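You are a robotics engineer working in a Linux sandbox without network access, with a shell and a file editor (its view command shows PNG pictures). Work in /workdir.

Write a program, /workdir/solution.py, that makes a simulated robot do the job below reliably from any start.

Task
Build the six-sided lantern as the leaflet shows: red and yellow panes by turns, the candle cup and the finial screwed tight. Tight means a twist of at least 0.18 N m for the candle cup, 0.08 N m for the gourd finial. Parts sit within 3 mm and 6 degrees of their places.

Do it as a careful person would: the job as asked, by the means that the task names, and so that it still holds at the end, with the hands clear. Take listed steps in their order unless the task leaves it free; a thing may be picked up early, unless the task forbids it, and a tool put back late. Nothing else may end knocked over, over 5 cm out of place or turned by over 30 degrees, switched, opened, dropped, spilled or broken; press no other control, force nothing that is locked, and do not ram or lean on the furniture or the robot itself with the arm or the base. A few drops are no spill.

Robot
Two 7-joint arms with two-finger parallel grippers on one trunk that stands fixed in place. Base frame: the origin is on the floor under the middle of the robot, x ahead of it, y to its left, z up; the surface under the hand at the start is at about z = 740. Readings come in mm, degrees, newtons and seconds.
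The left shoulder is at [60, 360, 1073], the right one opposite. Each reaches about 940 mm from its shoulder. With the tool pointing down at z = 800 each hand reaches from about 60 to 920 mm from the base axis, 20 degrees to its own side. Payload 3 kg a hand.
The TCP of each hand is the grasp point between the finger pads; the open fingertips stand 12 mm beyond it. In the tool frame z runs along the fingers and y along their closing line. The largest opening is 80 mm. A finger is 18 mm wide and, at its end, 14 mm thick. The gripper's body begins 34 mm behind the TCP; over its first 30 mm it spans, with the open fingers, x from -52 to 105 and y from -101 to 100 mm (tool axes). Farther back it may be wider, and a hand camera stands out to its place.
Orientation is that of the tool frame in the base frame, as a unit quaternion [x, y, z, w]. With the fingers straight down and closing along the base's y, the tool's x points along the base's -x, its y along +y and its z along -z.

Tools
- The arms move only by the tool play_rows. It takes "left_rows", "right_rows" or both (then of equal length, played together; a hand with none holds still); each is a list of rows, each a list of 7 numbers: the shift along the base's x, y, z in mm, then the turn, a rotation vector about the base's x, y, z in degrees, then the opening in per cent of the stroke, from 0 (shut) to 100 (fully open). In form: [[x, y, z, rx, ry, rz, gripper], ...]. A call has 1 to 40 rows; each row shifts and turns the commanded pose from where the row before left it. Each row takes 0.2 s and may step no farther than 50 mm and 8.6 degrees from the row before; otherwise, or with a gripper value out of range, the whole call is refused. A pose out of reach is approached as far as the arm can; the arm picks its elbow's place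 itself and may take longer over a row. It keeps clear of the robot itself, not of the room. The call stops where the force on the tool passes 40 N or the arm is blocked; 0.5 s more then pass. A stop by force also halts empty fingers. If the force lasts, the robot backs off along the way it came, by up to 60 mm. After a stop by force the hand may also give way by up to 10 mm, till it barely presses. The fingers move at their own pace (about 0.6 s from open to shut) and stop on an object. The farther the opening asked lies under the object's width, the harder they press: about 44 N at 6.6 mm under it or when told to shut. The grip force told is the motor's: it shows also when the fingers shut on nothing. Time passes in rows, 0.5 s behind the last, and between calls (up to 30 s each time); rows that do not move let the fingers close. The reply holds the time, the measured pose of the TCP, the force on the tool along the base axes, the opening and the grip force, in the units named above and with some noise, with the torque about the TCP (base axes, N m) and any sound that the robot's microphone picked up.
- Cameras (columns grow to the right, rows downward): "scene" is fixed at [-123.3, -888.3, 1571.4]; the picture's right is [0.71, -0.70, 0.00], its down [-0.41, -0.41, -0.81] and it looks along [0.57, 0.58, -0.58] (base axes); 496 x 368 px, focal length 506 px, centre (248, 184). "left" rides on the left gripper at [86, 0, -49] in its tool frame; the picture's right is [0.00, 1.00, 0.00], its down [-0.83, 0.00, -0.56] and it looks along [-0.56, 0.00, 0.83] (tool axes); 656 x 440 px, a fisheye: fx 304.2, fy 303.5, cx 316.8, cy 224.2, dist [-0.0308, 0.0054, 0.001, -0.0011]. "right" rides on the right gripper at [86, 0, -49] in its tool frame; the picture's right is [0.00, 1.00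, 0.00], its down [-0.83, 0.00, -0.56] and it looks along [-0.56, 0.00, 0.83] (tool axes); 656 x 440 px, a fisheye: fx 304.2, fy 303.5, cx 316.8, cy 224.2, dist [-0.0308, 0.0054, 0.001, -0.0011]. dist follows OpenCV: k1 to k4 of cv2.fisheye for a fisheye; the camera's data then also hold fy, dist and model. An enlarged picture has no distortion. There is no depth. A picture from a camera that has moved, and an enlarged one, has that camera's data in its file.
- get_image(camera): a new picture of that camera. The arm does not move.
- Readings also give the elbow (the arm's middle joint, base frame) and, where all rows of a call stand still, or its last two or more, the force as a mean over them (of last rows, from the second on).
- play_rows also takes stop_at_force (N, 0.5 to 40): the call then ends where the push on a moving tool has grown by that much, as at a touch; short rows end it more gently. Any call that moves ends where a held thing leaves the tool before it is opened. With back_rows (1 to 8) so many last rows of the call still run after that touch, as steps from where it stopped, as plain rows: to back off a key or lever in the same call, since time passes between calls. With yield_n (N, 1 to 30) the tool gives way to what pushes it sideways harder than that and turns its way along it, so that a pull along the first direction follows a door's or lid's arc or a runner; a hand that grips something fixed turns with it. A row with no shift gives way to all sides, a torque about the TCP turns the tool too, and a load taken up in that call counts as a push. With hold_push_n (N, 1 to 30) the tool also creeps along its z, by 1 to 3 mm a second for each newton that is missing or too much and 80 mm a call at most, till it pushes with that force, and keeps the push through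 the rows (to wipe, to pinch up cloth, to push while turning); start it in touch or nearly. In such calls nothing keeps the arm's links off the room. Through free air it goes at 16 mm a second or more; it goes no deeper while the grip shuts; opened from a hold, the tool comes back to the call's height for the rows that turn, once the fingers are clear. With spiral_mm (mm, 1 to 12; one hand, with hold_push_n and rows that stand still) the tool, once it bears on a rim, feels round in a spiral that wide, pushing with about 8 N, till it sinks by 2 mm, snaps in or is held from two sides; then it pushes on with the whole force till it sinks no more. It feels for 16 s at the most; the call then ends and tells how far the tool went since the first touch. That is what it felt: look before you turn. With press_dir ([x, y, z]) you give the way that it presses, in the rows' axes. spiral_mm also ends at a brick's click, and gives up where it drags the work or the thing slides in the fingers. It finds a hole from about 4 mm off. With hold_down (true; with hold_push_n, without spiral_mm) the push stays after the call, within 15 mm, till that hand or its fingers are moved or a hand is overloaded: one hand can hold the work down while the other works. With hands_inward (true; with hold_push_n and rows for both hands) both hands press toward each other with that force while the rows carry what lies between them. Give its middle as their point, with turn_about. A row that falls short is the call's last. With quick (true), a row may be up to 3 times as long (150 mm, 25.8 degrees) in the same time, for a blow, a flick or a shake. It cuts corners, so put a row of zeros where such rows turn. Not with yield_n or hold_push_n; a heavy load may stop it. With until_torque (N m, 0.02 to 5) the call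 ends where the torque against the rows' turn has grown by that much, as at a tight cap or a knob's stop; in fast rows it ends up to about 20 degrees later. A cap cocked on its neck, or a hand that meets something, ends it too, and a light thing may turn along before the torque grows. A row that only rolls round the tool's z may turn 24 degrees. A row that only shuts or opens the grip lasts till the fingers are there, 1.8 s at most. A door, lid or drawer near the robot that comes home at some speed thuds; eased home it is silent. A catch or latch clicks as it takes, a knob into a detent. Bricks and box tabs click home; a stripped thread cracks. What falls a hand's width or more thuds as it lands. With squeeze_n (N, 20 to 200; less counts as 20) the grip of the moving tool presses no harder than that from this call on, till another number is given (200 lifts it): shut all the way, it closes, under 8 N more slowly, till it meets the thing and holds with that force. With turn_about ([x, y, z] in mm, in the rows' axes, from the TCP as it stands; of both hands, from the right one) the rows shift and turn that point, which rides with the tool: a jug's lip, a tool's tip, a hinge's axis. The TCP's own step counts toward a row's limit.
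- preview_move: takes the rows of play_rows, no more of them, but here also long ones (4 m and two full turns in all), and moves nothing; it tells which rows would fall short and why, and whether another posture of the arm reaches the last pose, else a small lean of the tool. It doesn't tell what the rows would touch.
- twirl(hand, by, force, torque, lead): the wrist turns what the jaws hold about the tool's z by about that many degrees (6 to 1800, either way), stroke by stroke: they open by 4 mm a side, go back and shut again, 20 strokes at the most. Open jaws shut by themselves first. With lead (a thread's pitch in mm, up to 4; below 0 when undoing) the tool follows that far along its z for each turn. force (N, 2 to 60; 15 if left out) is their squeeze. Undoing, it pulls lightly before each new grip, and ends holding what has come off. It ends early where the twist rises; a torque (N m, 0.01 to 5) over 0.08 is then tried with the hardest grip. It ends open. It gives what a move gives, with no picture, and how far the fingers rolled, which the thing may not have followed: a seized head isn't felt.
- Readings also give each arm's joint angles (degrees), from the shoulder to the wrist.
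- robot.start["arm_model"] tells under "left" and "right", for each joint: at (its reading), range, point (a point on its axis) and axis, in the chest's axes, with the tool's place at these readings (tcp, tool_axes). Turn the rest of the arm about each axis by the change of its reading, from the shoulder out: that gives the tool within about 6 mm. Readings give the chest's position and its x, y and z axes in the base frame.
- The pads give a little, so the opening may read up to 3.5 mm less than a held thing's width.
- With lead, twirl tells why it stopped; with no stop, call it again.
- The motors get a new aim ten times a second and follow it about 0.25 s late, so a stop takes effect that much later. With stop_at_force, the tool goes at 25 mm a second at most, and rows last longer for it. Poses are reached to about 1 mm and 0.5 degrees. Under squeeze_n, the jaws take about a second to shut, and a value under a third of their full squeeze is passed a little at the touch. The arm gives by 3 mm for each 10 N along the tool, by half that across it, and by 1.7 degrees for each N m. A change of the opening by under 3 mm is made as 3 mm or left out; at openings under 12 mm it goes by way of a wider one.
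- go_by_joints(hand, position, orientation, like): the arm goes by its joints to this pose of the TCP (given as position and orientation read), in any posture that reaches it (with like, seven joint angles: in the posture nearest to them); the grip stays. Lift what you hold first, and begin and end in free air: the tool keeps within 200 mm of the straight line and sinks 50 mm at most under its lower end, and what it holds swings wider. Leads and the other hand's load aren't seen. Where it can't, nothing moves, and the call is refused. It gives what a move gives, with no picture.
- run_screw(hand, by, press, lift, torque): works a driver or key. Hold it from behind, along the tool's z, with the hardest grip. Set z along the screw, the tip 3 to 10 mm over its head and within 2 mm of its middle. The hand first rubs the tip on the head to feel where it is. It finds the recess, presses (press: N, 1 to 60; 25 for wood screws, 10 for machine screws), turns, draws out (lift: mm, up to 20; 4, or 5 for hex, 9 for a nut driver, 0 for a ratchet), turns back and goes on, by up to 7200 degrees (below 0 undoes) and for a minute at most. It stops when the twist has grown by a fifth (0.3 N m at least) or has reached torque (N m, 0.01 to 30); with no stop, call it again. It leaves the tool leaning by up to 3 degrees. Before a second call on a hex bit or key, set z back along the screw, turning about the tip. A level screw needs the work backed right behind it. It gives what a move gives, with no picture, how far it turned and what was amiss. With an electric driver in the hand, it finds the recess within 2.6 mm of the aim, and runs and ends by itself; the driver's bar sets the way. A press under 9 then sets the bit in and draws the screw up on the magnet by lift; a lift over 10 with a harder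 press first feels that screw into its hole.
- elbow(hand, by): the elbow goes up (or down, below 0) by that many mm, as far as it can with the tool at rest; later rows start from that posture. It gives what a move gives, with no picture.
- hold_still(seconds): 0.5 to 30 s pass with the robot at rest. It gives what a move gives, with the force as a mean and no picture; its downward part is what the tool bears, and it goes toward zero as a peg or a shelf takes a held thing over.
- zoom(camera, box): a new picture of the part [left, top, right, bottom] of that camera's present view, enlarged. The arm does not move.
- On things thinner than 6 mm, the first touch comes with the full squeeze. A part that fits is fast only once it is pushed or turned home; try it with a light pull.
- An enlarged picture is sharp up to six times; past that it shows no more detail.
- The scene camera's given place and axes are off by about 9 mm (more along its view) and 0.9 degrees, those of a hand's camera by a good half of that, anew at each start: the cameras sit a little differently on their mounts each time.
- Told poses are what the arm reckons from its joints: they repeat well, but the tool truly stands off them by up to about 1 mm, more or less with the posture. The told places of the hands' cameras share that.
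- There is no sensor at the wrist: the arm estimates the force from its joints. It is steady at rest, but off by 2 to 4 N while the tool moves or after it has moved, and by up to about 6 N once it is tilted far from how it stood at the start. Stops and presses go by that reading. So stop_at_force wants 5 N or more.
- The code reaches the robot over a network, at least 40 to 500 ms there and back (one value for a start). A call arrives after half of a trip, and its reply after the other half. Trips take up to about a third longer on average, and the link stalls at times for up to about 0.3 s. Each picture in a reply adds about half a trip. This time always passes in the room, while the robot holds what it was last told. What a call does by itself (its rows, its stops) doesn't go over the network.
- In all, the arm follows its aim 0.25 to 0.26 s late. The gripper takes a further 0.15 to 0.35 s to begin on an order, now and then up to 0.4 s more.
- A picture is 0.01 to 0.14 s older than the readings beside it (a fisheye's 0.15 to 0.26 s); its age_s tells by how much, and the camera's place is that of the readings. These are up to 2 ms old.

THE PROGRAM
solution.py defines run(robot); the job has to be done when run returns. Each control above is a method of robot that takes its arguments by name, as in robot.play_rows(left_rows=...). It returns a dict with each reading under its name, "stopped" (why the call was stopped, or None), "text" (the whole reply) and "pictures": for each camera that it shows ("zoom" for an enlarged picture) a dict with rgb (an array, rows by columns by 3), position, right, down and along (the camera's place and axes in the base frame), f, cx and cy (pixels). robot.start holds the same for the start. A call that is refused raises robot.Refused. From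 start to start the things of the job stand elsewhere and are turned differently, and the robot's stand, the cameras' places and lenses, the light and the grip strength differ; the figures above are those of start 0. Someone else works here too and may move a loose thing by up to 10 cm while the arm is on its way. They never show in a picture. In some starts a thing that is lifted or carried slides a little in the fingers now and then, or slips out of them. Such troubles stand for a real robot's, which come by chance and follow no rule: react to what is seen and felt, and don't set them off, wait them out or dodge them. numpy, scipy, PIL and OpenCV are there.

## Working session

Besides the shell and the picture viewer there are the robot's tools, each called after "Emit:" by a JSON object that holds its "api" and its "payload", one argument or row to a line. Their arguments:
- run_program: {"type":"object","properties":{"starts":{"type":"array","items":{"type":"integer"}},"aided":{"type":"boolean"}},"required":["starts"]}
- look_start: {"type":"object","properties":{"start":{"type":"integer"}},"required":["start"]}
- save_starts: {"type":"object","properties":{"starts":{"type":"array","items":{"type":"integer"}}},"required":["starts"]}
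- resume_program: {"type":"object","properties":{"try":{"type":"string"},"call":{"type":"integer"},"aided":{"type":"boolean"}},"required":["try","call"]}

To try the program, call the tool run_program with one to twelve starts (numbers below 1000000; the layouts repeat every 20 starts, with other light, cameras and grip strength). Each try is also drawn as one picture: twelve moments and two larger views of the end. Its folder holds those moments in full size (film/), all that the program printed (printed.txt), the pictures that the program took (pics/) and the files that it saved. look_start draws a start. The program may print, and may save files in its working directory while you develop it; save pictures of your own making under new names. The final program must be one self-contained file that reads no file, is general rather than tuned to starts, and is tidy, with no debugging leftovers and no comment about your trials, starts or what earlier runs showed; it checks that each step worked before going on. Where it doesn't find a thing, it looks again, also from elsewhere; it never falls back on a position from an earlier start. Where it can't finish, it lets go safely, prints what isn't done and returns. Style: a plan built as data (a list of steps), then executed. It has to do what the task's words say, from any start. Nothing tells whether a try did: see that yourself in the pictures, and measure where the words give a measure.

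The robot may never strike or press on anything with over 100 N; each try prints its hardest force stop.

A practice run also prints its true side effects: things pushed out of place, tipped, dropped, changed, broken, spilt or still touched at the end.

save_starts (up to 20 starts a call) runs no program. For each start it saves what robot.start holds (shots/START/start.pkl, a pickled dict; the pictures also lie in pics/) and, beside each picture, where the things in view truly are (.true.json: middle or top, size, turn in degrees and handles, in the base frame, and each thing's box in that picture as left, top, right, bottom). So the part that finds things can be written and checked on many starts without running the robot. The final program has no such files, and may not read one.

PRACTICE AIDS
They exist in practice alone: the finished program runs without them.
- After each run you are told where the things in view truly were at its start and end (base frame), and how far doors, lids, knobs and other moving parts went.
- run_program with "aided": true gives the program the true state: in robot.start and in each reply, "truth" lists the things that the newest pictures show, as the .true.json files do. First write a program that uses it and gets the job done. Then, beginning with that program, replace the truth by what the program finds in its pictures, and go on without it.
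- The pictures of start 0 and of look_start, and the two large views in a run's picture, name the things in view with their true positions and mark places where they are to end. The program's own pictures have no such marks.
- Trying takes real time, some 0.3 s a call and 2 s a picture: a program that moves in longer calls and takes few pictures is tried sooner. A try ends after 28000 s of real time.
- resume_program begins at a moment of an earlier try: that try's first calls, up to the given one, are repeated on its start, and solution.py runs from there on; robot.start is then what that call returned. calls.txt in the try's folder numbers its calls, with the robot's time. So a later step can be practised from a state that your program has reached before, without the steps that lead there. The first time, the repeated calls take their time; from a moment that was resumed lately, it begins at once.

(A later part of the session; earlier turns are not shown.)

```bash
cd /workdir && cat src/f_arm.py src/g_lookout.py
```

```text
# ------------------------------------------------------------------ arms

STILL = np.zeros(6)


class Arm:
    """One arm with its gripper and its camera."""

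    def __init__(self, robot, side, readings, world):
        self.robot, self.side, self.readings, self.world = robot, side, readings, world
        self.sign = 1 if side == "left" else -1
        self.shoulder = np.array(robot.start["chest position"]) + [60, 360 * self.sign, 0]
        self.mount, self.calibrated = LENS.copy(), False
        self.fisheye = View(robot.start["pictures"][side], self.pose, self.mount)
        self.felt = self.fisheye.felt_chroma()
        self.asked = self.opening

    def read(self, name):
        return self.readings[f"{self.side}_{name}"]

    @property
    def pose(self):
        frame = shift(*self.read("position"))
        frame[:3, :3] = Rotation.from_quat(self.read("orientation")).as_matrix()
        return frame

    @property
    def opening(self):
        return self.read("grip_width")

    @property
    def held(self):
        return next((thing for thing in self.world.things if thing.host is self), None)

    def load(self):
        """The shapes of what the hand carries, in the tool frame."""
        return [thing.kind.shape.moved(inverse(self.pose) @ thing.pose) for thing in self.world.riders(self)]

    def bulk(self):
        """The hand and its load as boxes in the tool frame."""
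        load = [[shape.corners.min(0), shape.corners.max(0)] for shape in self.load()]
        return np.array([*hand_boxes(self.opening), *load])

    def call(self, control, **arguments):
        try:
            reply = getattr(self.robot, control)(**arguments)
        except self.robot.Refused as refusal:
            raise Trouble(f"{control} was refused: {refusal}") from None
        self.readings.update({key: value for key, value in reply.items() if key.startswith(HANDS)})
        return reply

    # Reach

    def twist(self, tool):
        """The tool's yaw, counted so that the wrist can pass from any such value to any other."""
        middle = self.middle_yaw(origin(tool))
        return middle + wrap(tool_yaw(aligning(tool[:3, 2], -UP) @ tool) - middle)

    def middle_yaw(self, point):
        """The yaw at which the wrist is in the middle of its range."""
        return bearing(point - self.shoulder) - 45 * self.sign

    def slack(self, tool):
        """How far, roughly, a pose lies within the arm's reach and the wrist's range."""
        outward = unit((origin(tool) - self.shoulder) * [1, 1, 0])
        flange = origin(tool) - 207 * tool[:3, 2]
        wrist = flange - 88 * unit(outward - tool[:3, 2] * (outward @ tool[:3, 2]))
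        stretch = norm(wrist - self.shoulder)
        return min(715 - stretch, stretch - 230, 2 * (148 - abs(self.twist(tool) - self.middle_yaw(origin(tool)))))

    def between(self, start, goal, step, spin):
        """Poses on the straight way to the goal, the goal included."""
        yaws = [self.twist(tool) for tool in (start, goal)]
        leans = [difference(np.eye(4), inverse(tool_pose(origin(tool), yaw)) @ tool)[3:]
                 for tool, yaw in zip((start, goal), yaws)]
        way, swing = origin(goal) - origin(start), abs(yaws[1] - yaws[0]) + norm(leans[1] - leans[0])
        count = int(np.ceil(max(norm(way) / step, swing / spin, 1e-6)))
        return [tool_pose(origin(start) + way * share, yaws[0] + (yaws[1] - yaws[0]) * share)
                @ turn(*(leans[0] + (leans[1] - leans[0]) * share)) for share in np.arange(1, count + 1) / count]

    def steps(self, stations, step, spin):
        """The steps of the commanded pose through these stations, with a short rest at each."""
        poses = [self.pose]
        for station in stations:
            if norm(difference(poses[-1], station)) > 0.05:
                poses += self.between(poses[-1], station, step, spin) + [station]
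        return [difference(a, b) for a, b in zip(poses, poses[1:])]

    def rows(self, steps):
        opening = float(np.clip(self.asked / 0.8, 0, 100))
        return {f"{self.side}_rows": [[*map(float, np.round(step, 3)), opening] for step in steps]}

    def reaches(self, *stations):
        """Whether the arm can pass through these poses from where it is."""
        steps = [step for step in self.steps(stations, 300, 60) if norm(step) > 0.01]
        try:
            return "every row is in reach" in self.call("preview_move", **self.rows(steps or [STILL]))["text"]
        except Trouble:
            return False

    # Moving

    def play(self, steps, **options):
        """Plays steps of the commanded pose; returns why they were stopped, if they were."""
        for first in range(0, len(steps), 40):
            stopped = self.call("play_rows", **self.rows(steps[first:first + 40]), **options)["stopped"]
            self.mind_load(stopped)
            if stopped:
                return stopped
        return None

    def mind_load(self, stopped=None):
        """Notes if the load has left the fingers."""
        thing = self.held
        if thing and (self.opening < 1.5 or "left the tool" in (stopped or "")):
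            thing.forget()
            raise Trouble(f"the {thing.kind.name} slipped out of the fingers")

    def go(self, *stations, step=32.0, **options):
        """Moves through free air, and checks that the hand arrived."""
        stopped = self.play(self.steps(stations, step, 8.0) + [STILL], **options)
        miss = difference(self.pose, stations[-1])
        if stopped or norm(miss[:3]) > 4 or norm(miss[3:]) > 3:
            raise Trouble(f"the {self.side} hand did not arrive: {stopped or 'out of reach'}")

    def feel(self, goal, force, step=2.5):
        """Moves slowly towards a pose; returns whether something stopped the hand."""
        return self.play(self.steps([goal], step, 3.0), stop_at_force=force) is not None

    def route(self, goal):
        """The stations of the way up, across and down that passes lowest over what is in the way."""
        points, boxes = self.world.obstacles(), self.bulk()
        for level in max(self.pose[2, 3], goal[2, 3]) + np.arange(0, 400, 12.0):
            up, over = (placed(tool, [*tool[:2, 3], level]) for tool in (self.pose, goal))
            if all(headroom(tool, boxes) > 10 and clearance(points, tool, boxes) > 11
                   for tool in [over, up] + self.between(up, over, 12, 6)):
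                return [up, over, goal]
        raise Trouble("there is no free way")

    def travel(self, goal):
        self.go(*self.route(goal))

    def rise(self, height, **options):
        self.go(shift(z=height) @ self.pose, step=12, **options)

    def steer(self, goal, point=(0, 0, 0), tolerance=0.35):
        """Corrects the pose until a point of the tool frame stands right under or over its goal."""
        for _ in range(7):
            miss = difference(self.pose @ shift(*point), goal @ shift(*point))
            turned = norm(miss[3:]) > 0.7
            if norm(miss[:2]) < tolerance and abs(miss[2]) < 0.8 and not turned:
                return
            self.play(self.steps([goal if turned else shift(*miss[:3]) @ self.pose], 10, 4))

    def roll(self, angle, speed, **options):
        """Turns the tool about the vertical at no more than that many degrees a row."""
        count = max(int(np.ceil(abs(angle) / speed)), 1)
        return self.play([np.r_[0, 0, 0, 0, 0, angle / count]] * count, **options)

    def mean_torque(self, **options):
        """The torque reading, averaged over small clockwise steps because it scatters anew after each move."""
        readings = []
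        for _ in range(10):
            self.roll(-1.6, 0.8, **options)
            readings.append(self.read("torque")[2])
        return float(np.mean(readings[2:]))

    def ease_off(self):
        """Takes back a downward push, which would drive the hand on once the fingers open."""
        if self.read("wrist_force")[2] > 4:
            self.play([np.r_[0, 0, 0.28 * self.read("wrist_force")[2], 0, 0, 0], STILL])

    def fingers(self, opening, **options):
        self.asked = opening
        self.play([STILL] * 2, **options)

    def park(self):
        self.travel(tool_pose((380, 520 * self.sign, 1120), 0))

    # Looking

    def look_at(self, point, distance, yaw, pitch=0.0):
        """Turns the camera on a point, as nearly from this side and distance as reach and room allow."""
        points, boxes = self.world.obstacles(), self.bulk()
        choices = itertools.product((0, 40, 90, 150), range(-160, 181, 20), {pitch, 0, -18})
        for extra, swing, lean in sorted(choices, key=lambda c: c[0] / 2 + abs(c[1]) + 2 * abs(c[2] - pitch)):
            tool = viewpoint(point, distance + extra, yaw + swing, lean)
            if (self.slack(tool) > 12 and headroom(tool, boxes) > 75
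                    and all(clearance(points, shift(z=z) @ tool, boxes) > 22 for z in (0, 60))):
                return self.travel(tool)
        raise Trouble("there is no place to look from")

    def view(self, picture, with_load=True):
        """The view of a picture; its own axes tell the tool's turn more finely than the readings do."""
        axes = Rotation.from_matrix(np.c_[picture["right"], picture["down"], picture["along"]] @ LENS[:3, :3].T)
        tool = self.pose
        tool[:3, :3] = axes.as_matrix()
        return View(picture, tool, self.mount, finger_shapes(self.opening) + self.load() * with_load, self.felt)

    def wide_view(self):
        view = self.view(self.call("get_image", camera=self.side)["pictures"][self.side])
        self.felt = view.felt = view.felt_chroma()
        return view

    def close_view(self, points, margin=10.0, with_load=True):
        """An enlarged view that holds these points."""
        pixels = self.fisheye.project(apply(inverse(self.pose @ self.mount), points))
        low = np.clip(pixels.min(0) - margin, (40, 0), self.fisheye.size - 100)
        high = np.clip(pixels.max(0) + margin, low + 50, self.fisheye.size - (40, 0))
        reply = self.call("zoom", camera=self.side, box=[int(edge) for edge in (*low, *high)])
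        self.mind_load()
        return self.view(reply["pictures"]["zoom"], with_load)


def viewpoint(point, distance, yaw, pitch=0.0):
    """The tool pose whose camera looks straight at the point from that far."""
    return shift(*point) @ placed(tool_pose((0, 0, 0), yaw, pitch) @ LENS, 0) @ shift(z=-distance) @ inverse(LENS)


# ------------------------------------------------------------------ looking

SURVEY = [(720, -400), (700, -60), (450, 140), (450, -170), (450, -480)]


class Lookout:
    """Keeps the picture of the world true with the camera of the arm in use."""

    def __init__(self, robot):
        readings = dict(robot.start)
        self.world = World()
        self.arms = [Arm(robot, side, readings, self.world) for side in ("right", "left")]

    def use(self, arm):
        """Changes to an arm, with the other one out of its way."""
        if arm is not self.arm:
            self.arm.park()
            self.arm = arm
        if not arm.calibrated:
            self.calibrate()

    def overview(self, offset=0.0):
        """Wide views of the whole table."""
        views = []
        for x, y in SURVEY:
            tool = tool_pose((x - offset, y + offset, 1090), 0, 15)
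            while self.arm.slack(tool) < 10:
                tool = shift(*unit((self.arm.shoulder - origin(tool)) * [1, 1, 0]) * 20) @ tool
            self.arm.travel(tool)
            views.append(self.arm.wide_view())
        return views

    def survey(self):
        """Finds everything on the table: the large things first, and the small ones with the calibrated camera."""
        world, arm = self.world, self.arm
        self.arms[1].park()
        views = self.overview(RANDOM.uniform(0, 40) if world.table.any() else 0.0)
        self.find_large_things(views)
        self.calibrate()
        for view in views:
            view.camera = view.tool @ arm.mount
        self.find_large_things(views)
        arm.wide_view()
        panes = sorted(world.all(*PANES), key=lambda pane: redness(pane, views, world))
        for pane, kind in zip(panes, [YELLOW] * 3 + [RED] * 3):
            pane.kind = kind
        for thing in world.all(PAN, CUP, FINIAL, CANDLE):
            if thing.pose is None and not self.seek(thing, views, thorough=False):
                self.search(thing)
        world.map_clutter(views)

    def find_large_things(self, views):
        world = self.world
        world.things = [Thing(kind) for kind in (BASE, ROOF, HOLDER, PAN, CUP, FINIAL, CANDLE)]
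        world.things += [Thing(RED, slot @ HOLDER_LEAN, world.the(HOLDER)) for slot in HOLDER_SLOTS]
        world.map_table(views)
        world.things += [Thing(LEAFLET, pose) for pose in find_leaflets(views, world)]
        if not self.seek(world.the(HOLDER), views):
            raise Trouble("the holder is not in sight")
        things, fits = world.all(BASE, ROOF), []
        for spot in likely_spots(BASE, views, world, (20,), 3):
            nearest = sorted(views, key=lambda view: norm(view.pixels(spot) - view.centre))[:2]
            fits.append([recognise(thing, spot, nearest, world) for thing in things])
        pairs = [(first[0], second[1]) for first, second in itertools.permutations(fits, 2)]
        pair = max(pairs, key=lambda pair: pair[0].support + pair[1].support, default=None)
        if pair is None or min(fit.support for fit in pair) < 0.2:
            raise Trouble("the base or the roof is not in sight")
        for thing, fit in zip(things, pair):
            thing.put(fit.pose)

    def calibrate(self):
        """Finds how the camera sits on the hand by looking at the base from three sides."""
        arm, base = self.arm, self.world.the(BASE)
        for _ in range(2):
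            pose, views = self.located(base).pose, []
            for twist, pitch in ((120, 0), (30, 22), (-60, 0)):
                arm.look_at(base.middle, 210, arm.middle_yaw(base.middle) + twist * arm.sign, pitch)
                views.append(arm.close_view(base.hull, 22))
                if pitch:
                    arm.wide_view()

            def place(state):
                return [inverse(view.camera @ nudged(np.eye(4), state[6:])) @ nudged(pose, state[:6]) for view in views]

            fits = [fit_state(self.world.assembly(base), views, place, [5, 5, 0, 0, 0, 2, 4, 4, 6, 0.7, 0.7, 0.7],
                              searches=4) for _ in range(3)]
            fit = max(fits, key=lambda fit: fit.support)
            if fit.support > 0.5:
                arm.mount, arm.calibrated = arm.mount @ nudged(np.eye(4), fit.state[6:]), True
                return base.put(nudged(pose, fit.state[:6]))
            base.forget()
        raise Trouble(f"the {arm.side} camera could not be calibrated")

    def seek(self, thing, views, thorough=True):
        """Tries the spots where wide views suggest a missing thing; returns whether it was found."""
        world, kind = self.world, thing.kind
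        if kind is HOLDER:
            fit = find_holder(views, world)
            return fit.support > 0.4 and self.found(thing, fit.pose)
        heights = (20,) if kind in (BASE, ROOF) else (4, 14, 28, 44) + (65, 90, 120, 150) * thorough
        for spot in likely_spots(kind, views, world, heights, 3 if thorough else 5):
            self.examine(spot, [other for other in world.things if other.pose is None and other.host is None
                                and other.kind.tints == kind.tints], thorough)
            if thing.pose is not None:
                return True
        return False

    def examine(self, spot, missing, thorough):
        """Looks closely at a spot, from two sides if thorough, and notes which of the missing things is there."""
        arm, views = self.arm, []
        radius = max(thing.kind.radius for thing in missing)
        yaw = np.clip(arm.twist(arm.pose), *(arm.middle_yaw(spot) + np.array([-100, 100])))
        for side in (0, -90 * np.sign(yaw - arm.middle_yaw(spot)))[:1 + thorough]:
            arm.look_at(spot, 200 + radius / 2, yaw + side, 8)
            views.append(arm.close_view(around(spot, radius * 1.15 + 12)))
        fits = [(recognise(thing, spot, views, self.world), thing) for thing in missing]
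        if thorough and max(fit.support for fit, _ in fits) < 0.8:
            fits += [(recognise(thing, spot, views, self.world, True), thing) for thing in missing if thing.kind is not BASE]
        fit, thing = max(fits, key=lambda pair: pair[0].support)
        if fit.support > (0.35 if thorough else 0.55):
            self.found(thing, fit.pose)

    @staticmethod
    def found(thing, pose):
        """Notes a thing's pose; of those that look alike it takes the one nearest to how the thing last stood."""
        if thing.kind is BASE and thing.last_pose is not None:
            pose = min((pose @ turn(z=spin) for spin in range(0, 360, 60)),
                       key=lambda frame: norm(difference(frame, thing.last_pose)[3:]))
        thing.put(pose)
        return True

    def search(self, thing):
        """Looks for a thing around the place where it last was, and then all over the table."""
        arm = self.arm
        thing.forget()
        if thing.last_pose is not None:
            point, views = np.r_[apply(thing.last_pose, thing.kind.middle)[:2], TABLE + 20], []
            yaws = arm.middle_yaw(point) + np.array([-110, 0, 110])
            for yaw in sorted(yaws, reverse=bool(arm.twist(arm.pose) > yaws[1])):
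                arm.look_at(point, 300, yaw, 5)
                views.append(arm.wide_view())
            if self.seek(thing, views):
                return
        if not self.seek(thing, self.overview(RANDOM.uniform(0, 40))):
            raise Trouble(f"the {thing.kind.name} is nowhere to be seen")

    def located(self, thing):
        """The thing, after a search for it, or for what it sits on, if its place is not known."""
        if thing.pose is None:
            self.search(thing.root)
        return thing

    def check(self, thing):
        """Looks from here whether a thing is still at its place, and corrects that; else it is searched for."""
        panes = [pane.hull for pane in self.world.riders(thing) if thing.kind is HOLDER]
        view = self.arm.close_view(np.vstack([thing.hull, *panes]), 22)
        level = resting(thing.kind, thing.pose)
        pose = thing.host.pose @ thing.seat.frame if thing.seat else level if norm(level - thing.pose) < 2 else thing.pose
        for doubt in (2.0, 7.0):
            fit = refit(thing, pose, [view], self.world, doubt)
            if fit.support > 0.45:
                return thing.put(fit.pose, thing.host, thing.seat)
        self.search(thing.root)

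    def measure_grip(self):
        """Finds how the held part sits in the fingers, where it may have slid or swung."""
        arm, part = self.arm, self.arm.held
        view, shape = arm.close_view(part.hull, 25, with_load=False), part.kind.shape.moved(part.local)
        fit = fit_pose(shape, [view], view.tool, (1.2, 0.4, 1.2, 0.7, 1.5, 0.7), axes=view.tool)
        if fit.support < 0.7:
            wide = [fit_pose(shape, [view], view.tool, (5, 0.5, 6, 1, 10, 1), axes=view.tool, searches=3) for _ in range(3)]
            fit = max([fit] + wide, key=lambda other: other.support + 0.05 * (other is fit))
        if fit.support < 0.3:
            raise Trouble(f"the {part.kind.name} sits in the fingers otherwise than it was taken")
        part.local = inverse(view.tool) @ fit.pose @ part.local

    def confirm(self, part, raised=0.0):
        """Checks from a good side that a part stands at its seat, or as far over it as a loose thread leaves it."""
        arm, seat = self.arm, part.seat
        yaw = arm.twist(arm.pose)
        if part.kind in PANES:
            yaw += np.sign(wrap(bearing(part.host.middle - part.middle) - yaw)) * 50
        arm.look_at(part.middle, 150 + part.kind.radius / 2, yaw)
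        views = [arm.close_view(np.vstack([part.hull, part.host.hull]), 12)]
        host = part.host
        fit = refit(host, host.pose, views, self.world, 1.5)
        goal = shift(z=raised) @ (fit.pose if fit.support > 0.45 else host.pose) @ seat.frame
        fit = refit(part, goal, views, self.world, 1.0, anyhow=True)
        miss = norm(origin(fit.pose) - origin(goal))
        if fit.support < 0.35 or miss > 2.5 or misalignment(part.kind, fit.pose, goal) > 5:
            part.forget()
            raise Trouble(f"the {part.kind.name} is not at its seat")
```

```bash
cd /workdir && cat src/h_builder.py src/i_plan.py
```

```text
# ------------------------------------------------------------------ building

@dataclass
class Grasp:
    """A way for an arm to take a part: the tool in the part's frame, and the pose that the fingers give the part."""
    arm: Arm
    frame: np.ndarray
    pose: np.ndarray
    width: float
    opening: float
    merit: float

    @property
    def tool(self):
        return self.pose @ self.frame


def holds(kind, pose):
    """All the tool poses, in a part's frame, that take it from above, each with its width and its awkwardness."""
    if kind in PANES:
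        closings = [(spin, kind.width, kind.grip) for spin in (0, 180)]
        closings += [(spin, 50.0, height) for spin in (90, 270) for height in (kind.flank, 85, 60, 30)]
    else:
        level = bearing(pose[2, :3]) if tilt(pose) > 3 else 0.0
        closings = [(level + spin, kind.width, kind.grip) for spin in range(0, 360, 15)]
    for (spin, width, height), skew in itertools.product(closings, range(-180, 180, 15)):
        frame = tool_pose((0, 0, kind.flank if skew and height == kind.grip else height), spin, skew)
        tool = pose @ frame
        if tool[2, 2] < -0.65 and (abs(tool[2, 1]) < 0.3 or kind in PANES):
            yield frame, width, abs(skew) / 3 + 30 * abs(tool[2, 1]) + (kind.grip - height) / 4


def hover(tool, top):
    """The pose on the way to a grasp from which the part is looked at once more."""
    back = tool @ shift(z=-20)
    return shift(z=max(top + 32, TABLE + 95, back[2, 3]) - back[2, 3]) @ back


class Builder(Lookout):
    """Takes the parts, seats them and screws them tight."""

    # Planning

    def grasps(self, part):
        """The grasps for which there is reach and room, best first."""
        kind, pivots = part.kind, (0, 3, 6, 9) if part.host is self.world.the(HOLDER) else (0,)
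        others, own = self.world.obstacles(part), apply(part.pose, part.kind.dots)
        others = others[np.linalg.norm(others - part.middle, axis=1) < 400]
        found = []
        for pivot in pivots:
            pose = part.pose @ turn(x=pivot)
            for frame, width, awkward in holds(kind, pose):
                if part.host is self.world.the(HOLDER) and awkward > 12:
                    continue
                for spare, lift in itertools.product((24 + 3 * pivot, 10), (0, 3, 6, 9)):
                    boxes, tool = hand_boxes(min(width + spare, 79.5)), pose @ frame
                    lift = max(lift, 0.7 - headroom(tool, boxes[:6]))
                    tool = shift(z=lift) @ tool
                    way = [tool, tool @ shift(z=-20), shift(z=40) @ tool @ shift(z=-20)]
                    room = min(clearance(others, pose, boxes) for pose in way)
                    if headroom(tool, boxes[6:]) > 2 and room > 2 and clearance(own, tool, boxes) > 2.5:
                        merit = min(room, 14) - awkward - 2 * pivot / 3 - 5 * (spare == 10)
                        found += [Grasp(arm, inverse(pose) @ tool, pose, width, min(width + spare, 79.5),
                                        merit + min(arm.slack(tool), 60) / 6 + 6 * (arm is self.arm))
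                                  for arm in self.arms if arm.slack(tool) > 0]
                        break
        return sorted(found, key=lambda grasp: -grasp.merit)

    def seating(self, arm, part, frame, width, seat):
        """The best pose in the host's frame that an arm can give a part held in this way, or None."""
        host, boxes = self.world.the(seat.host), hand_boxes(width + 8)
        points = self.world.obstacles(part)
        points = points[np.linalg.norm(points - apply(host.pose, origin(seat.frame)), axis=1) < 400]
        rated = []
        for spin in np.arange(0, 360, seat.kind.symmetry or 15):
            local = shift(z=seat.thread) @ seat.frame @ turn(z=spin)
            tool = host.pose @ local @ frame
            slack = min(arm.slack(tool), arm.slack(shift(z=40) @ tool))
            if slack > 0 and tool[2, 2] < -0.45 and headroom(tool, boxes) > 3:
                room = min(clearance(points, shift(z=z) @ tool, boxes) for z in (0, 25, 60))
                turning = abs(arm.twist(tool) - arm.twist(arm.pose)) if part.host is arm else 0
                if room > 0.5:
                    rated.append((min(room, 14) + min(slack, 60) / 5 - turning / 40, local))
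        return max(rated, key=lambda pair: pair[0], default=(0, None))[1]

    def holder_seats(self, pane):
        holder = self.world.the(HOLDER)
        taken = [origin(other.local) for other in self.world.riders(holder) if other is not pane]
        return [Seat(pane.kind, HOLDER, slot, TONGUE) for slot in HOLDER_SLOTS
                if all(norm(origin(slot) - point) > 20 for point in taken)]

    def plan_grasp(self, part, seat):
        """A grasp that leads to the seat or else to the holder; failing that, any grasp."""
        grasps = self.grasps(part)
        stopovers = self.holder_seats(part) if part.kind in PANES and part.host is None else []
        top = part.hull[:, 2].max()
        for seats in ([seat], stopovers):
            for grasp, goal in itertools.product(grasps, seats):
                local = self.seating(grasp.arm, part, grasp.frame, grasp.width, goal)
                if local is not None and not (goal is seat and part.kind in PANES and grasp.width > 10):
                    tool, above = self.world.the(goal.host).pose @ local @ grasp.frame, hover(grasp.tool, top)
                    if grasp.arm.reaches(above, grasp.tool, above, shift(z=40) @ tool, tool):
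                        return grasp
        for grasp in grasps:
            if grasp.arm.reaches(hover(grasp.tool, top), grasp.tool):
                return grasp
        raise Trouble(f"there is no way to take the {part.kind.name}")

    # Taking and leaving

    def take(self, part, seat):
        """Looks at a part once more from over it, grips it and lifts it."""
        for _ in range(5):
            grasp = self.plan_grasp(self.located(part), seat)
            self.use(grasp.arm)
            arm, before = self.arm, part.pose
            arm.fingers(grasp.opening)
            arm.travel(hover(grasp.tool, part.hull[:, 2].max()))
            above = arm.pose
            self.check(part.host or part)
            if norm(difference(above, arm.pose)) < 3 and norm(difference(before, part.pose)) < 7:
                break
        else:
            raise Trouble(f"the {part.kind.name} does not stay in its place")
        tool = part.pose @ inverse(before) @ grasp.tool
        try:
            self.grip(tool, grasp.width)
        except Trouble:
            if part.host is None:
                part.forget()
            raise
        part.put(arm.pose @ inverse(grasp.frame), arm)
        way = part.pose[:3, 2] if tilt(part.pose) < 12 else UP
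        arm.go(shift(*way * 22) @ arm.pose, step=8, stop_at_force=25)
        self.measure_grip()

    def grip(self, tool, width):
        """Feels down to a pose and shuts the fingers on something of that width."""
        arm = self.arm
        if arm.feel(tool @ shift(z=-20), 10, 5) or arm.feel(tool @ shift(z=-3), 8, 4):
            raise Trouble("the fingers met something on their way down")
        arm.steer(tool @ shift(z=-3), tolerance=0.6)
        if arm.feel(shift(*(origin(tool) - origin(arm.pose))) @ arm.pose, 7, 1.5):
            arm.play([np.r_[0, 0, 1.5, 0, 0, 0], STILL])
        self.shut(width)

    def shut(self, width):
        self.arm.fingers(0, squeeze_n=40)
        if not width - 4.5 < self.arm.opening < width + 3:
            raise Trouble(f"the fingers shut to {self.arm.opening:.0f} mm instead of {width:.0f} mm")

    def let_go(self, pose, host=None, seat=None):
        """Opens the fingers, notes where that leaves the part, and draws the hand back."""
        arm = self.arm
        arm.held.put(pose, host, seat)
        arm.ease_off()
        arm.fingers(arm.opening + 10)
        arm.go(arm.pose @ shift(z=-12), shift(z=18) @ arm.pose @ shift(z=-12), step=12)

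    def insert(self, seat):
        """Brings the held part to a seat and feels it home; returns False if this grip cannot do that."""
        arm, part, host = self.arm, self.arm.held, self.world.the(seat.host)
        for attempt in range(4):
            local = self.line_up(seat)
            if local is None:
                return False
            tip, entry = origin(part.local), seat.depth - seat.thread

            def over(height):
                return shift(z=height) @ host.pose @ local @ inverse(part.local)

            def height():
                return (inverse(host.pose) @ part.pose)[2, 3] - local[2, 3]

            arm.go(over(entry + 13), over(entry + 5), step=12)
            arm.steer(over(entry + 3.5), tip, tolerance=0.7)
            arm.steer(over(entry + 2), tip)
            touched = arm.feel(shift(z=-height() - 5) @ arm.pose, 7, 2)
            if touched and height() > entry - 2.5 and attempt:
                arm.play([STILL] * 3, hold_push_n=8, spiral_mm=3, press_dir=[0, 0, -1])
            if touched and 1.5 < height() < entry - 2.5 and not seat.thread:
                arm.feel(shift(z=-height() - 9) @ arm.pose, 20, 1.5)
            self.measure_grip()
            if touched and abs(height()) < 2.2:
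                self.let_go(host.pose @ local, host, seat)
                return True
            arm.rise(max(entry + 13 - height(), 3))
        raise Trouble(f"the {part.kind.name} does not go into its seat")

    def line_up(self, seat):
        """Carries the held part near its seat and measures both; returns its goal in the host's frame, or None."""
        arm, part, host = self.arm, self.arm.held, self.world.the(seat.host)
        for _ in range(3):
            self.located(host)
            local = self.seating(arm, part, inverse(part.local), arm.opening, seat)
            if local is None:
                return None
            before = host.pose @ local @ inverse(part.local)
            tool = shift(z=seat.depth - seat.thread + 13) @ before
            ways = [(host.pose @ seat.frame)[:3, 1]] if part.kind in PANES else [tool[:3, 1], -tool[:3, 1]]
            points, boxes = self.world.obstacles(), arm.bulk()
            waits = [shift(*way * seat.aside * share + UP * lift) @ tool
                     for lift in (0, 30, 60, 120) for share in (1, 0.5) for way in ways] + [tool]
            arm.travel(next(wait for wait in waits
                            if wait is tool or (arm.slack(wait) > 5 and clearance(points, wait, boxes) > 11)))
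            waiting = arm.pose
            self.check(host)
            self.measure_grip()
            after = host.pose @ local @ inverse(part.local)
            if norm(difference(waiting, arm.pose)) < 3 and norm(difference(before, after)) < 8:
                return local
        raise Trouble(f"the {host.kind.name} does not stay in its place")

    def set_down(self):
        """Leaves the held part where it can be taken anew: a pane in the holder, else on free felt."""
        arm, part = self.arm, self.arm.held
        for seat in self.holder_seats(part) if part.kind in PANES else []:
            if self.insert(seat):
                return part.put(part.host.pose @ seat.frame @ HOLDER_LEAN, part.host)
        tool = self.plan_resting(part)
        arm.travel(shift(z=18) @ tool)
        arm.feel(shift(z=-4) @ tool, 6)
        self.let_go(part.pose)
        part.forget()

    def plan_resting(self, part):
        """A tool pose that lays the held part on free felt, upright if it can right itself from there."""
        arm, kind, boxes, points = self.arm, part.kind, hand_boxes(self.arm.opening + 10), self.world.obstacles()
        level = aligning(arm.pose[:3, 2], -UP) @ arm.pose
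        ways = []
        for pitch in range(-46, 47, 4):
            tool = tool_pose((0, 0, 0), 0, pitch)
            tool = resting(kind, tool @ part.local) @ inverse(part.local)
            lean, fall = tilt(tool @ part.local), max(0.5 - headroom(tool, boxes[:6]), 0)
            if headroom(shift(z=fall) @ tool, boxes[6:]) > 2:
                ways.append((lean if lean <= kind.lean else 110 + abs(lean - 90), shift(z=fall) @ tool))
        tool = min(ways, key=lambda pair: pair[0])[1]

        def merit(pair):
            spot, room = pair
            reach = [min(other.slack(tool_pose(spot, other.middle_yaw(spot))), 80) for other in self.arms]
            return min(room, 130) + sum(reach) / 3 - norm(spot - part.middle) / 10

        for spot, _ in sorted(self.world.free_spots(kind.radius), key=merit, reverse=True)[:40]:
            for twist in (0, 45, -45, 90, -90):
                goal = shift(*spot[:2]) @ turn(z=arm.middle_yaw(spot) + twist) @ tool
                goal = shift(*(spot - apply(goal @ part.local, kind.middle))[:2]) @ goal
                if (arm.slack(goal) > 20 and min(clearance(points, shift(z=z) @ goal, boxes) for z in (0, 40)) > 10
                        and arm.reaches(shift(z=60) @ goal, goal)):
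                    return goal
        raise Trouble(f"there is no room to set the {kind.name} down")

    # The steps of the plan

    def mount(self, seat):
        """Puts a part at its seat, by way of the table or the holder where it has to be taken otherwise."""
        for _ in range(4):
            loose = [part for part in self.world.all(seat.kind) if part.seat is None]
            base = self.located(self.world.the(BASE))
            part = min(loose, key=lambda part: -1 if part.host is None else norm(self.located(part).middle - base.middle))
            self.take(part, seat)
            if not (part.kind in PANES and self.arm.opening > 10) and self.insert(seat):
                return self.confirm(part, seat.thread)
            self.set_down()
        raise Trouble(f"the {seat.kind.name} cannot be brought to its seat")

    def sweep(self, arm, part):
        """The widest range of yaws through which an arm can turn a seated part, as its first and last yaw."""
        points, boxes = self.world.obstacles(part), hand_boxes(part.kind.width + 10)
        point = apply(part.host.pose @ part.seat.frame, (0, 0, part.kind.grip + 1))
        yaws = arm.middle_yaw(point) + np.arange(-110, 121, 10)
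        free = [arm.slack(tool_pose(point, yaw)) > 0 and clearance(points, tool_pose(point, yaw), boxes[6:]) > 6
                for yaw in yaws]
        runs = [[yaw for yaw, _ in run] for good, run in itertools.groupby(zip(yaws, free), lambda pair: pair[1]) if good]
        run = max(runs, key=len, default=[0])
        return run[-1], run[0]

    def screw(self, seat):
        """Turns a part down its thread stroke by stroke, pressing on it so that the lantern stays put.

        It is tight when the mean torque with the fingers shut exceeds that with them open by enough.
        """
        if self.world.seated(seat) is None:
            self.mount(seat)
        part = self.located(self.world.seated(seat))
        self.use(max(self.arms, key=lambda arm: np.subtract(*self.sweep(arm, part)) + 60 * (arm is self.arm)))
        arm, width = self.arm, part.kind.width
        first, last = self.sweep(arm, part)
        if first - last < 40:
            raise Trouble(f"there is no room to turn the {part.kind.name}")

        def grip_pose():
            return tool_pose(apply(part.pose, (0, 0, part.kind.grip)), first)

        arm.fingers(width + 12)
        arm.travel(shift(z=40) @ grip_pose() @ turn(z=-16))
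        idle = arm.mean_torque()
        self.check(part.host)
        self.grip(grip_pose(), width)
        left = part.local[2, 3] - seat.frame[2, 3]
        while left > -2.5 * PITCH:
            stopped = arm.roll(last - first, 8 if left > 2 else 5, hold_push_n=12, until_torque=0.3)
            twist = arm.mean_torque(hold_push_n=12) - idle if stopped or left < -0.5 * PITCH else 0.0
            left -= max(first - arm.twist(arm.pose), 20) / 360 * PITCH
            part.local = shift(z=max(left, 0)) @ seat.frame
            arm.ease_off()
            arm.fingers(width + 9)
            if twist > seat.twist + 0.06:
                arm.rise(35)
                part.local = seat.frame
                return self.confirm(part)
            if arm.roll(first - arm.twist(arm.pose), 20):
                raise Trouble(f"the hand met something around the {part.kind.name}")
            arm.steer(grip_pose(), tolerance=0.6)
            self.shut(width)
        raise Trouble(f"the {part.kind.name} does not get tight")

    def slot_slack(self, pose):
        """How well the arm that is best at the holder reaches all the slots of a base at this pose."""
        panes = [apply(pane.pose, (0, 0, RED.grip)) for pane in self.world.all(*PANES)]
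        slots = [apply(pose @ turn(z=spin), (0, SLOT_RADIUS + 25, 150)) for spin in range(0, 360, 60)]
        return max(min(arm.slack(tool_pose(point, arm.middle_yaw(point))) + 30 * (index >= 6)
                       for index, point in enumerate(slots + panes)) for arm in self.arms)

    def bring_near(self):
        """Lifts the base by its cup to where one arm reaches both it and the panes, unless it stands so already."""
        world, base, cup = self.world, self.world.the(BASE), self.world.the(CUP)
        if self.slot_slack(self.located(base).pose) > 5:
            return
        arm, start = self.arm, origin(base.pose)

        def merit(pair):
            spot, room = pair
            own = arm.slack(tool_pose(spot + 200 * UP, arm.middle_yaw(spot)))
            return min(self.slot_slack(shift(*spot)), own, 40) * 3 + min(room, 125) - norm(spot - start) / 10

        spots = world.free_spots(76, base, *world.riders(base))
        if not spots:
            raise Trouble("there is no better place for the base")
        spot = max(spots, key=merit)[0]
        yaw = np.mean(self.sweep(arm, cup))
        arm.fingers(CUP.width + 16)
        arm.travel(tool_pose(apply(cup.pose, (0, 0, CUP.grip + 40)), yaw))
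        self.check(base)
        self.grip(tool_pose(apply(cup.pose, (0, 0, CUP.grip)), yaw), CUP.width)
        base.put(base.pose, arm)
        goal = shift(*(spot - origin(base.pose))) @ arm.pose
        arm.travel(shift(z=14) @ goal)
        arm.feel(shift(z=-5) @ goal, 9)
        self.let_go(shift(*origin(base.pose)[:2], TABLE) @ turn(z=bearing(base.pose[:3, 0])))
        self.check(base)

    def recover(self):
        """Frees the hand after a trouble: what it holds is set down, and it rises."""
        arm = self.arm
        if arm.held:
            self.set_down()
        else:
            arm.fingers(min(arm.opening + 10, 79.5))
            arm.feel(shift(z=max(TABLE + 110 - arm.pose[2, 3], 25)) @ arm.pose, 20, 5)

    def withdraw(self):
        self.arm.park()


# ------------------------------------------------------------------ the plan

PAN_SEAT = Seat(PAN, BASE, shift(z=DECK), depth=14)
CUP_SEAT = Seat(CUP, BASE, shift(z=DECK + 2), depth=12, thread=5.8, twist=0.18)
CANDLE_SEAT = Seat(CANDLE, BASE, shift(z=DECK + 20), depth=16)
PANE_SEATS = [Seat(PANES[slot % 2], BASE, turn(z=60 * slot) @ shift(0, SLOT_RADIUS, DECK - TONGUE), TONGUE, aside=30)
              for slot in range(6)]
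ROOF_SEAT = Seat(ROOF, BASE, shift(z=128), depth=9, aside=150)
FINIAL_SEAT = Seat(FINIAL, ROOF, shift(z=52), depth=12, thread=6, twist=0.08)

PLAN = [
    ("find the parts", Builder.survey),
    ("lay the drip pan over the stud", Builder.mount, PAN_SEAT),
    ("set the candle cup on the stud", Builder.mount, CUP_SEAT),
    ("screw the candle cup tight", Builder.screw, CUP_SEAT),
    ("bring the base within reach of the panes", Builder.bring_near),
    ("stand the candle in the cup", Builder.mount, CANDLE_SEAT),
    *[(f"stand red pane {count} in its slot", Builder.mount, seat) for count, seat in enumerate(PANE_SEATS[0::2], 1)],
    *[(f"stand yellow pane {count} in its slot", Builder.mount, seat) for count, seat in enumerate(PANE_SEATS[1::2], 1)],
    ("set the roof on the panes", Builder.mount, ROOF_SEAT),
    ("set the finial on the roof", Builder.mount, FINIAL_SEAT),
    ("screw the finial tight", Builder.screw, FINIAL_SEAT),
    ("take the hands away", Builder.withdraw),
]
ATTEMPTS = 6


def carry_out(builder, name, action, *arguments):
    """Does one step, anew after each trouble; returns whether it is done."""
    for _ in range(ATTEMPTS):
        try:
            action(builder, *arguments)
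            return True
        except Trouble as trouble:
            print(f"{name}: {trouble}")
        try:
            builder.recover()
        except Trouble as trouble:
            print(f"{name}: {trouble}")
    return False


def run(robot):
    builder = Builder(robot)
    for index, step in enumerate(PLAN):
        if not carry_out(builder, *step):
            carry_out(builder, *PLAN[-1])
            print("Not done: " + "; ".join(name for name, *_ in PLAN[index:-1]))
            return
    print("The lantern is built.")
```

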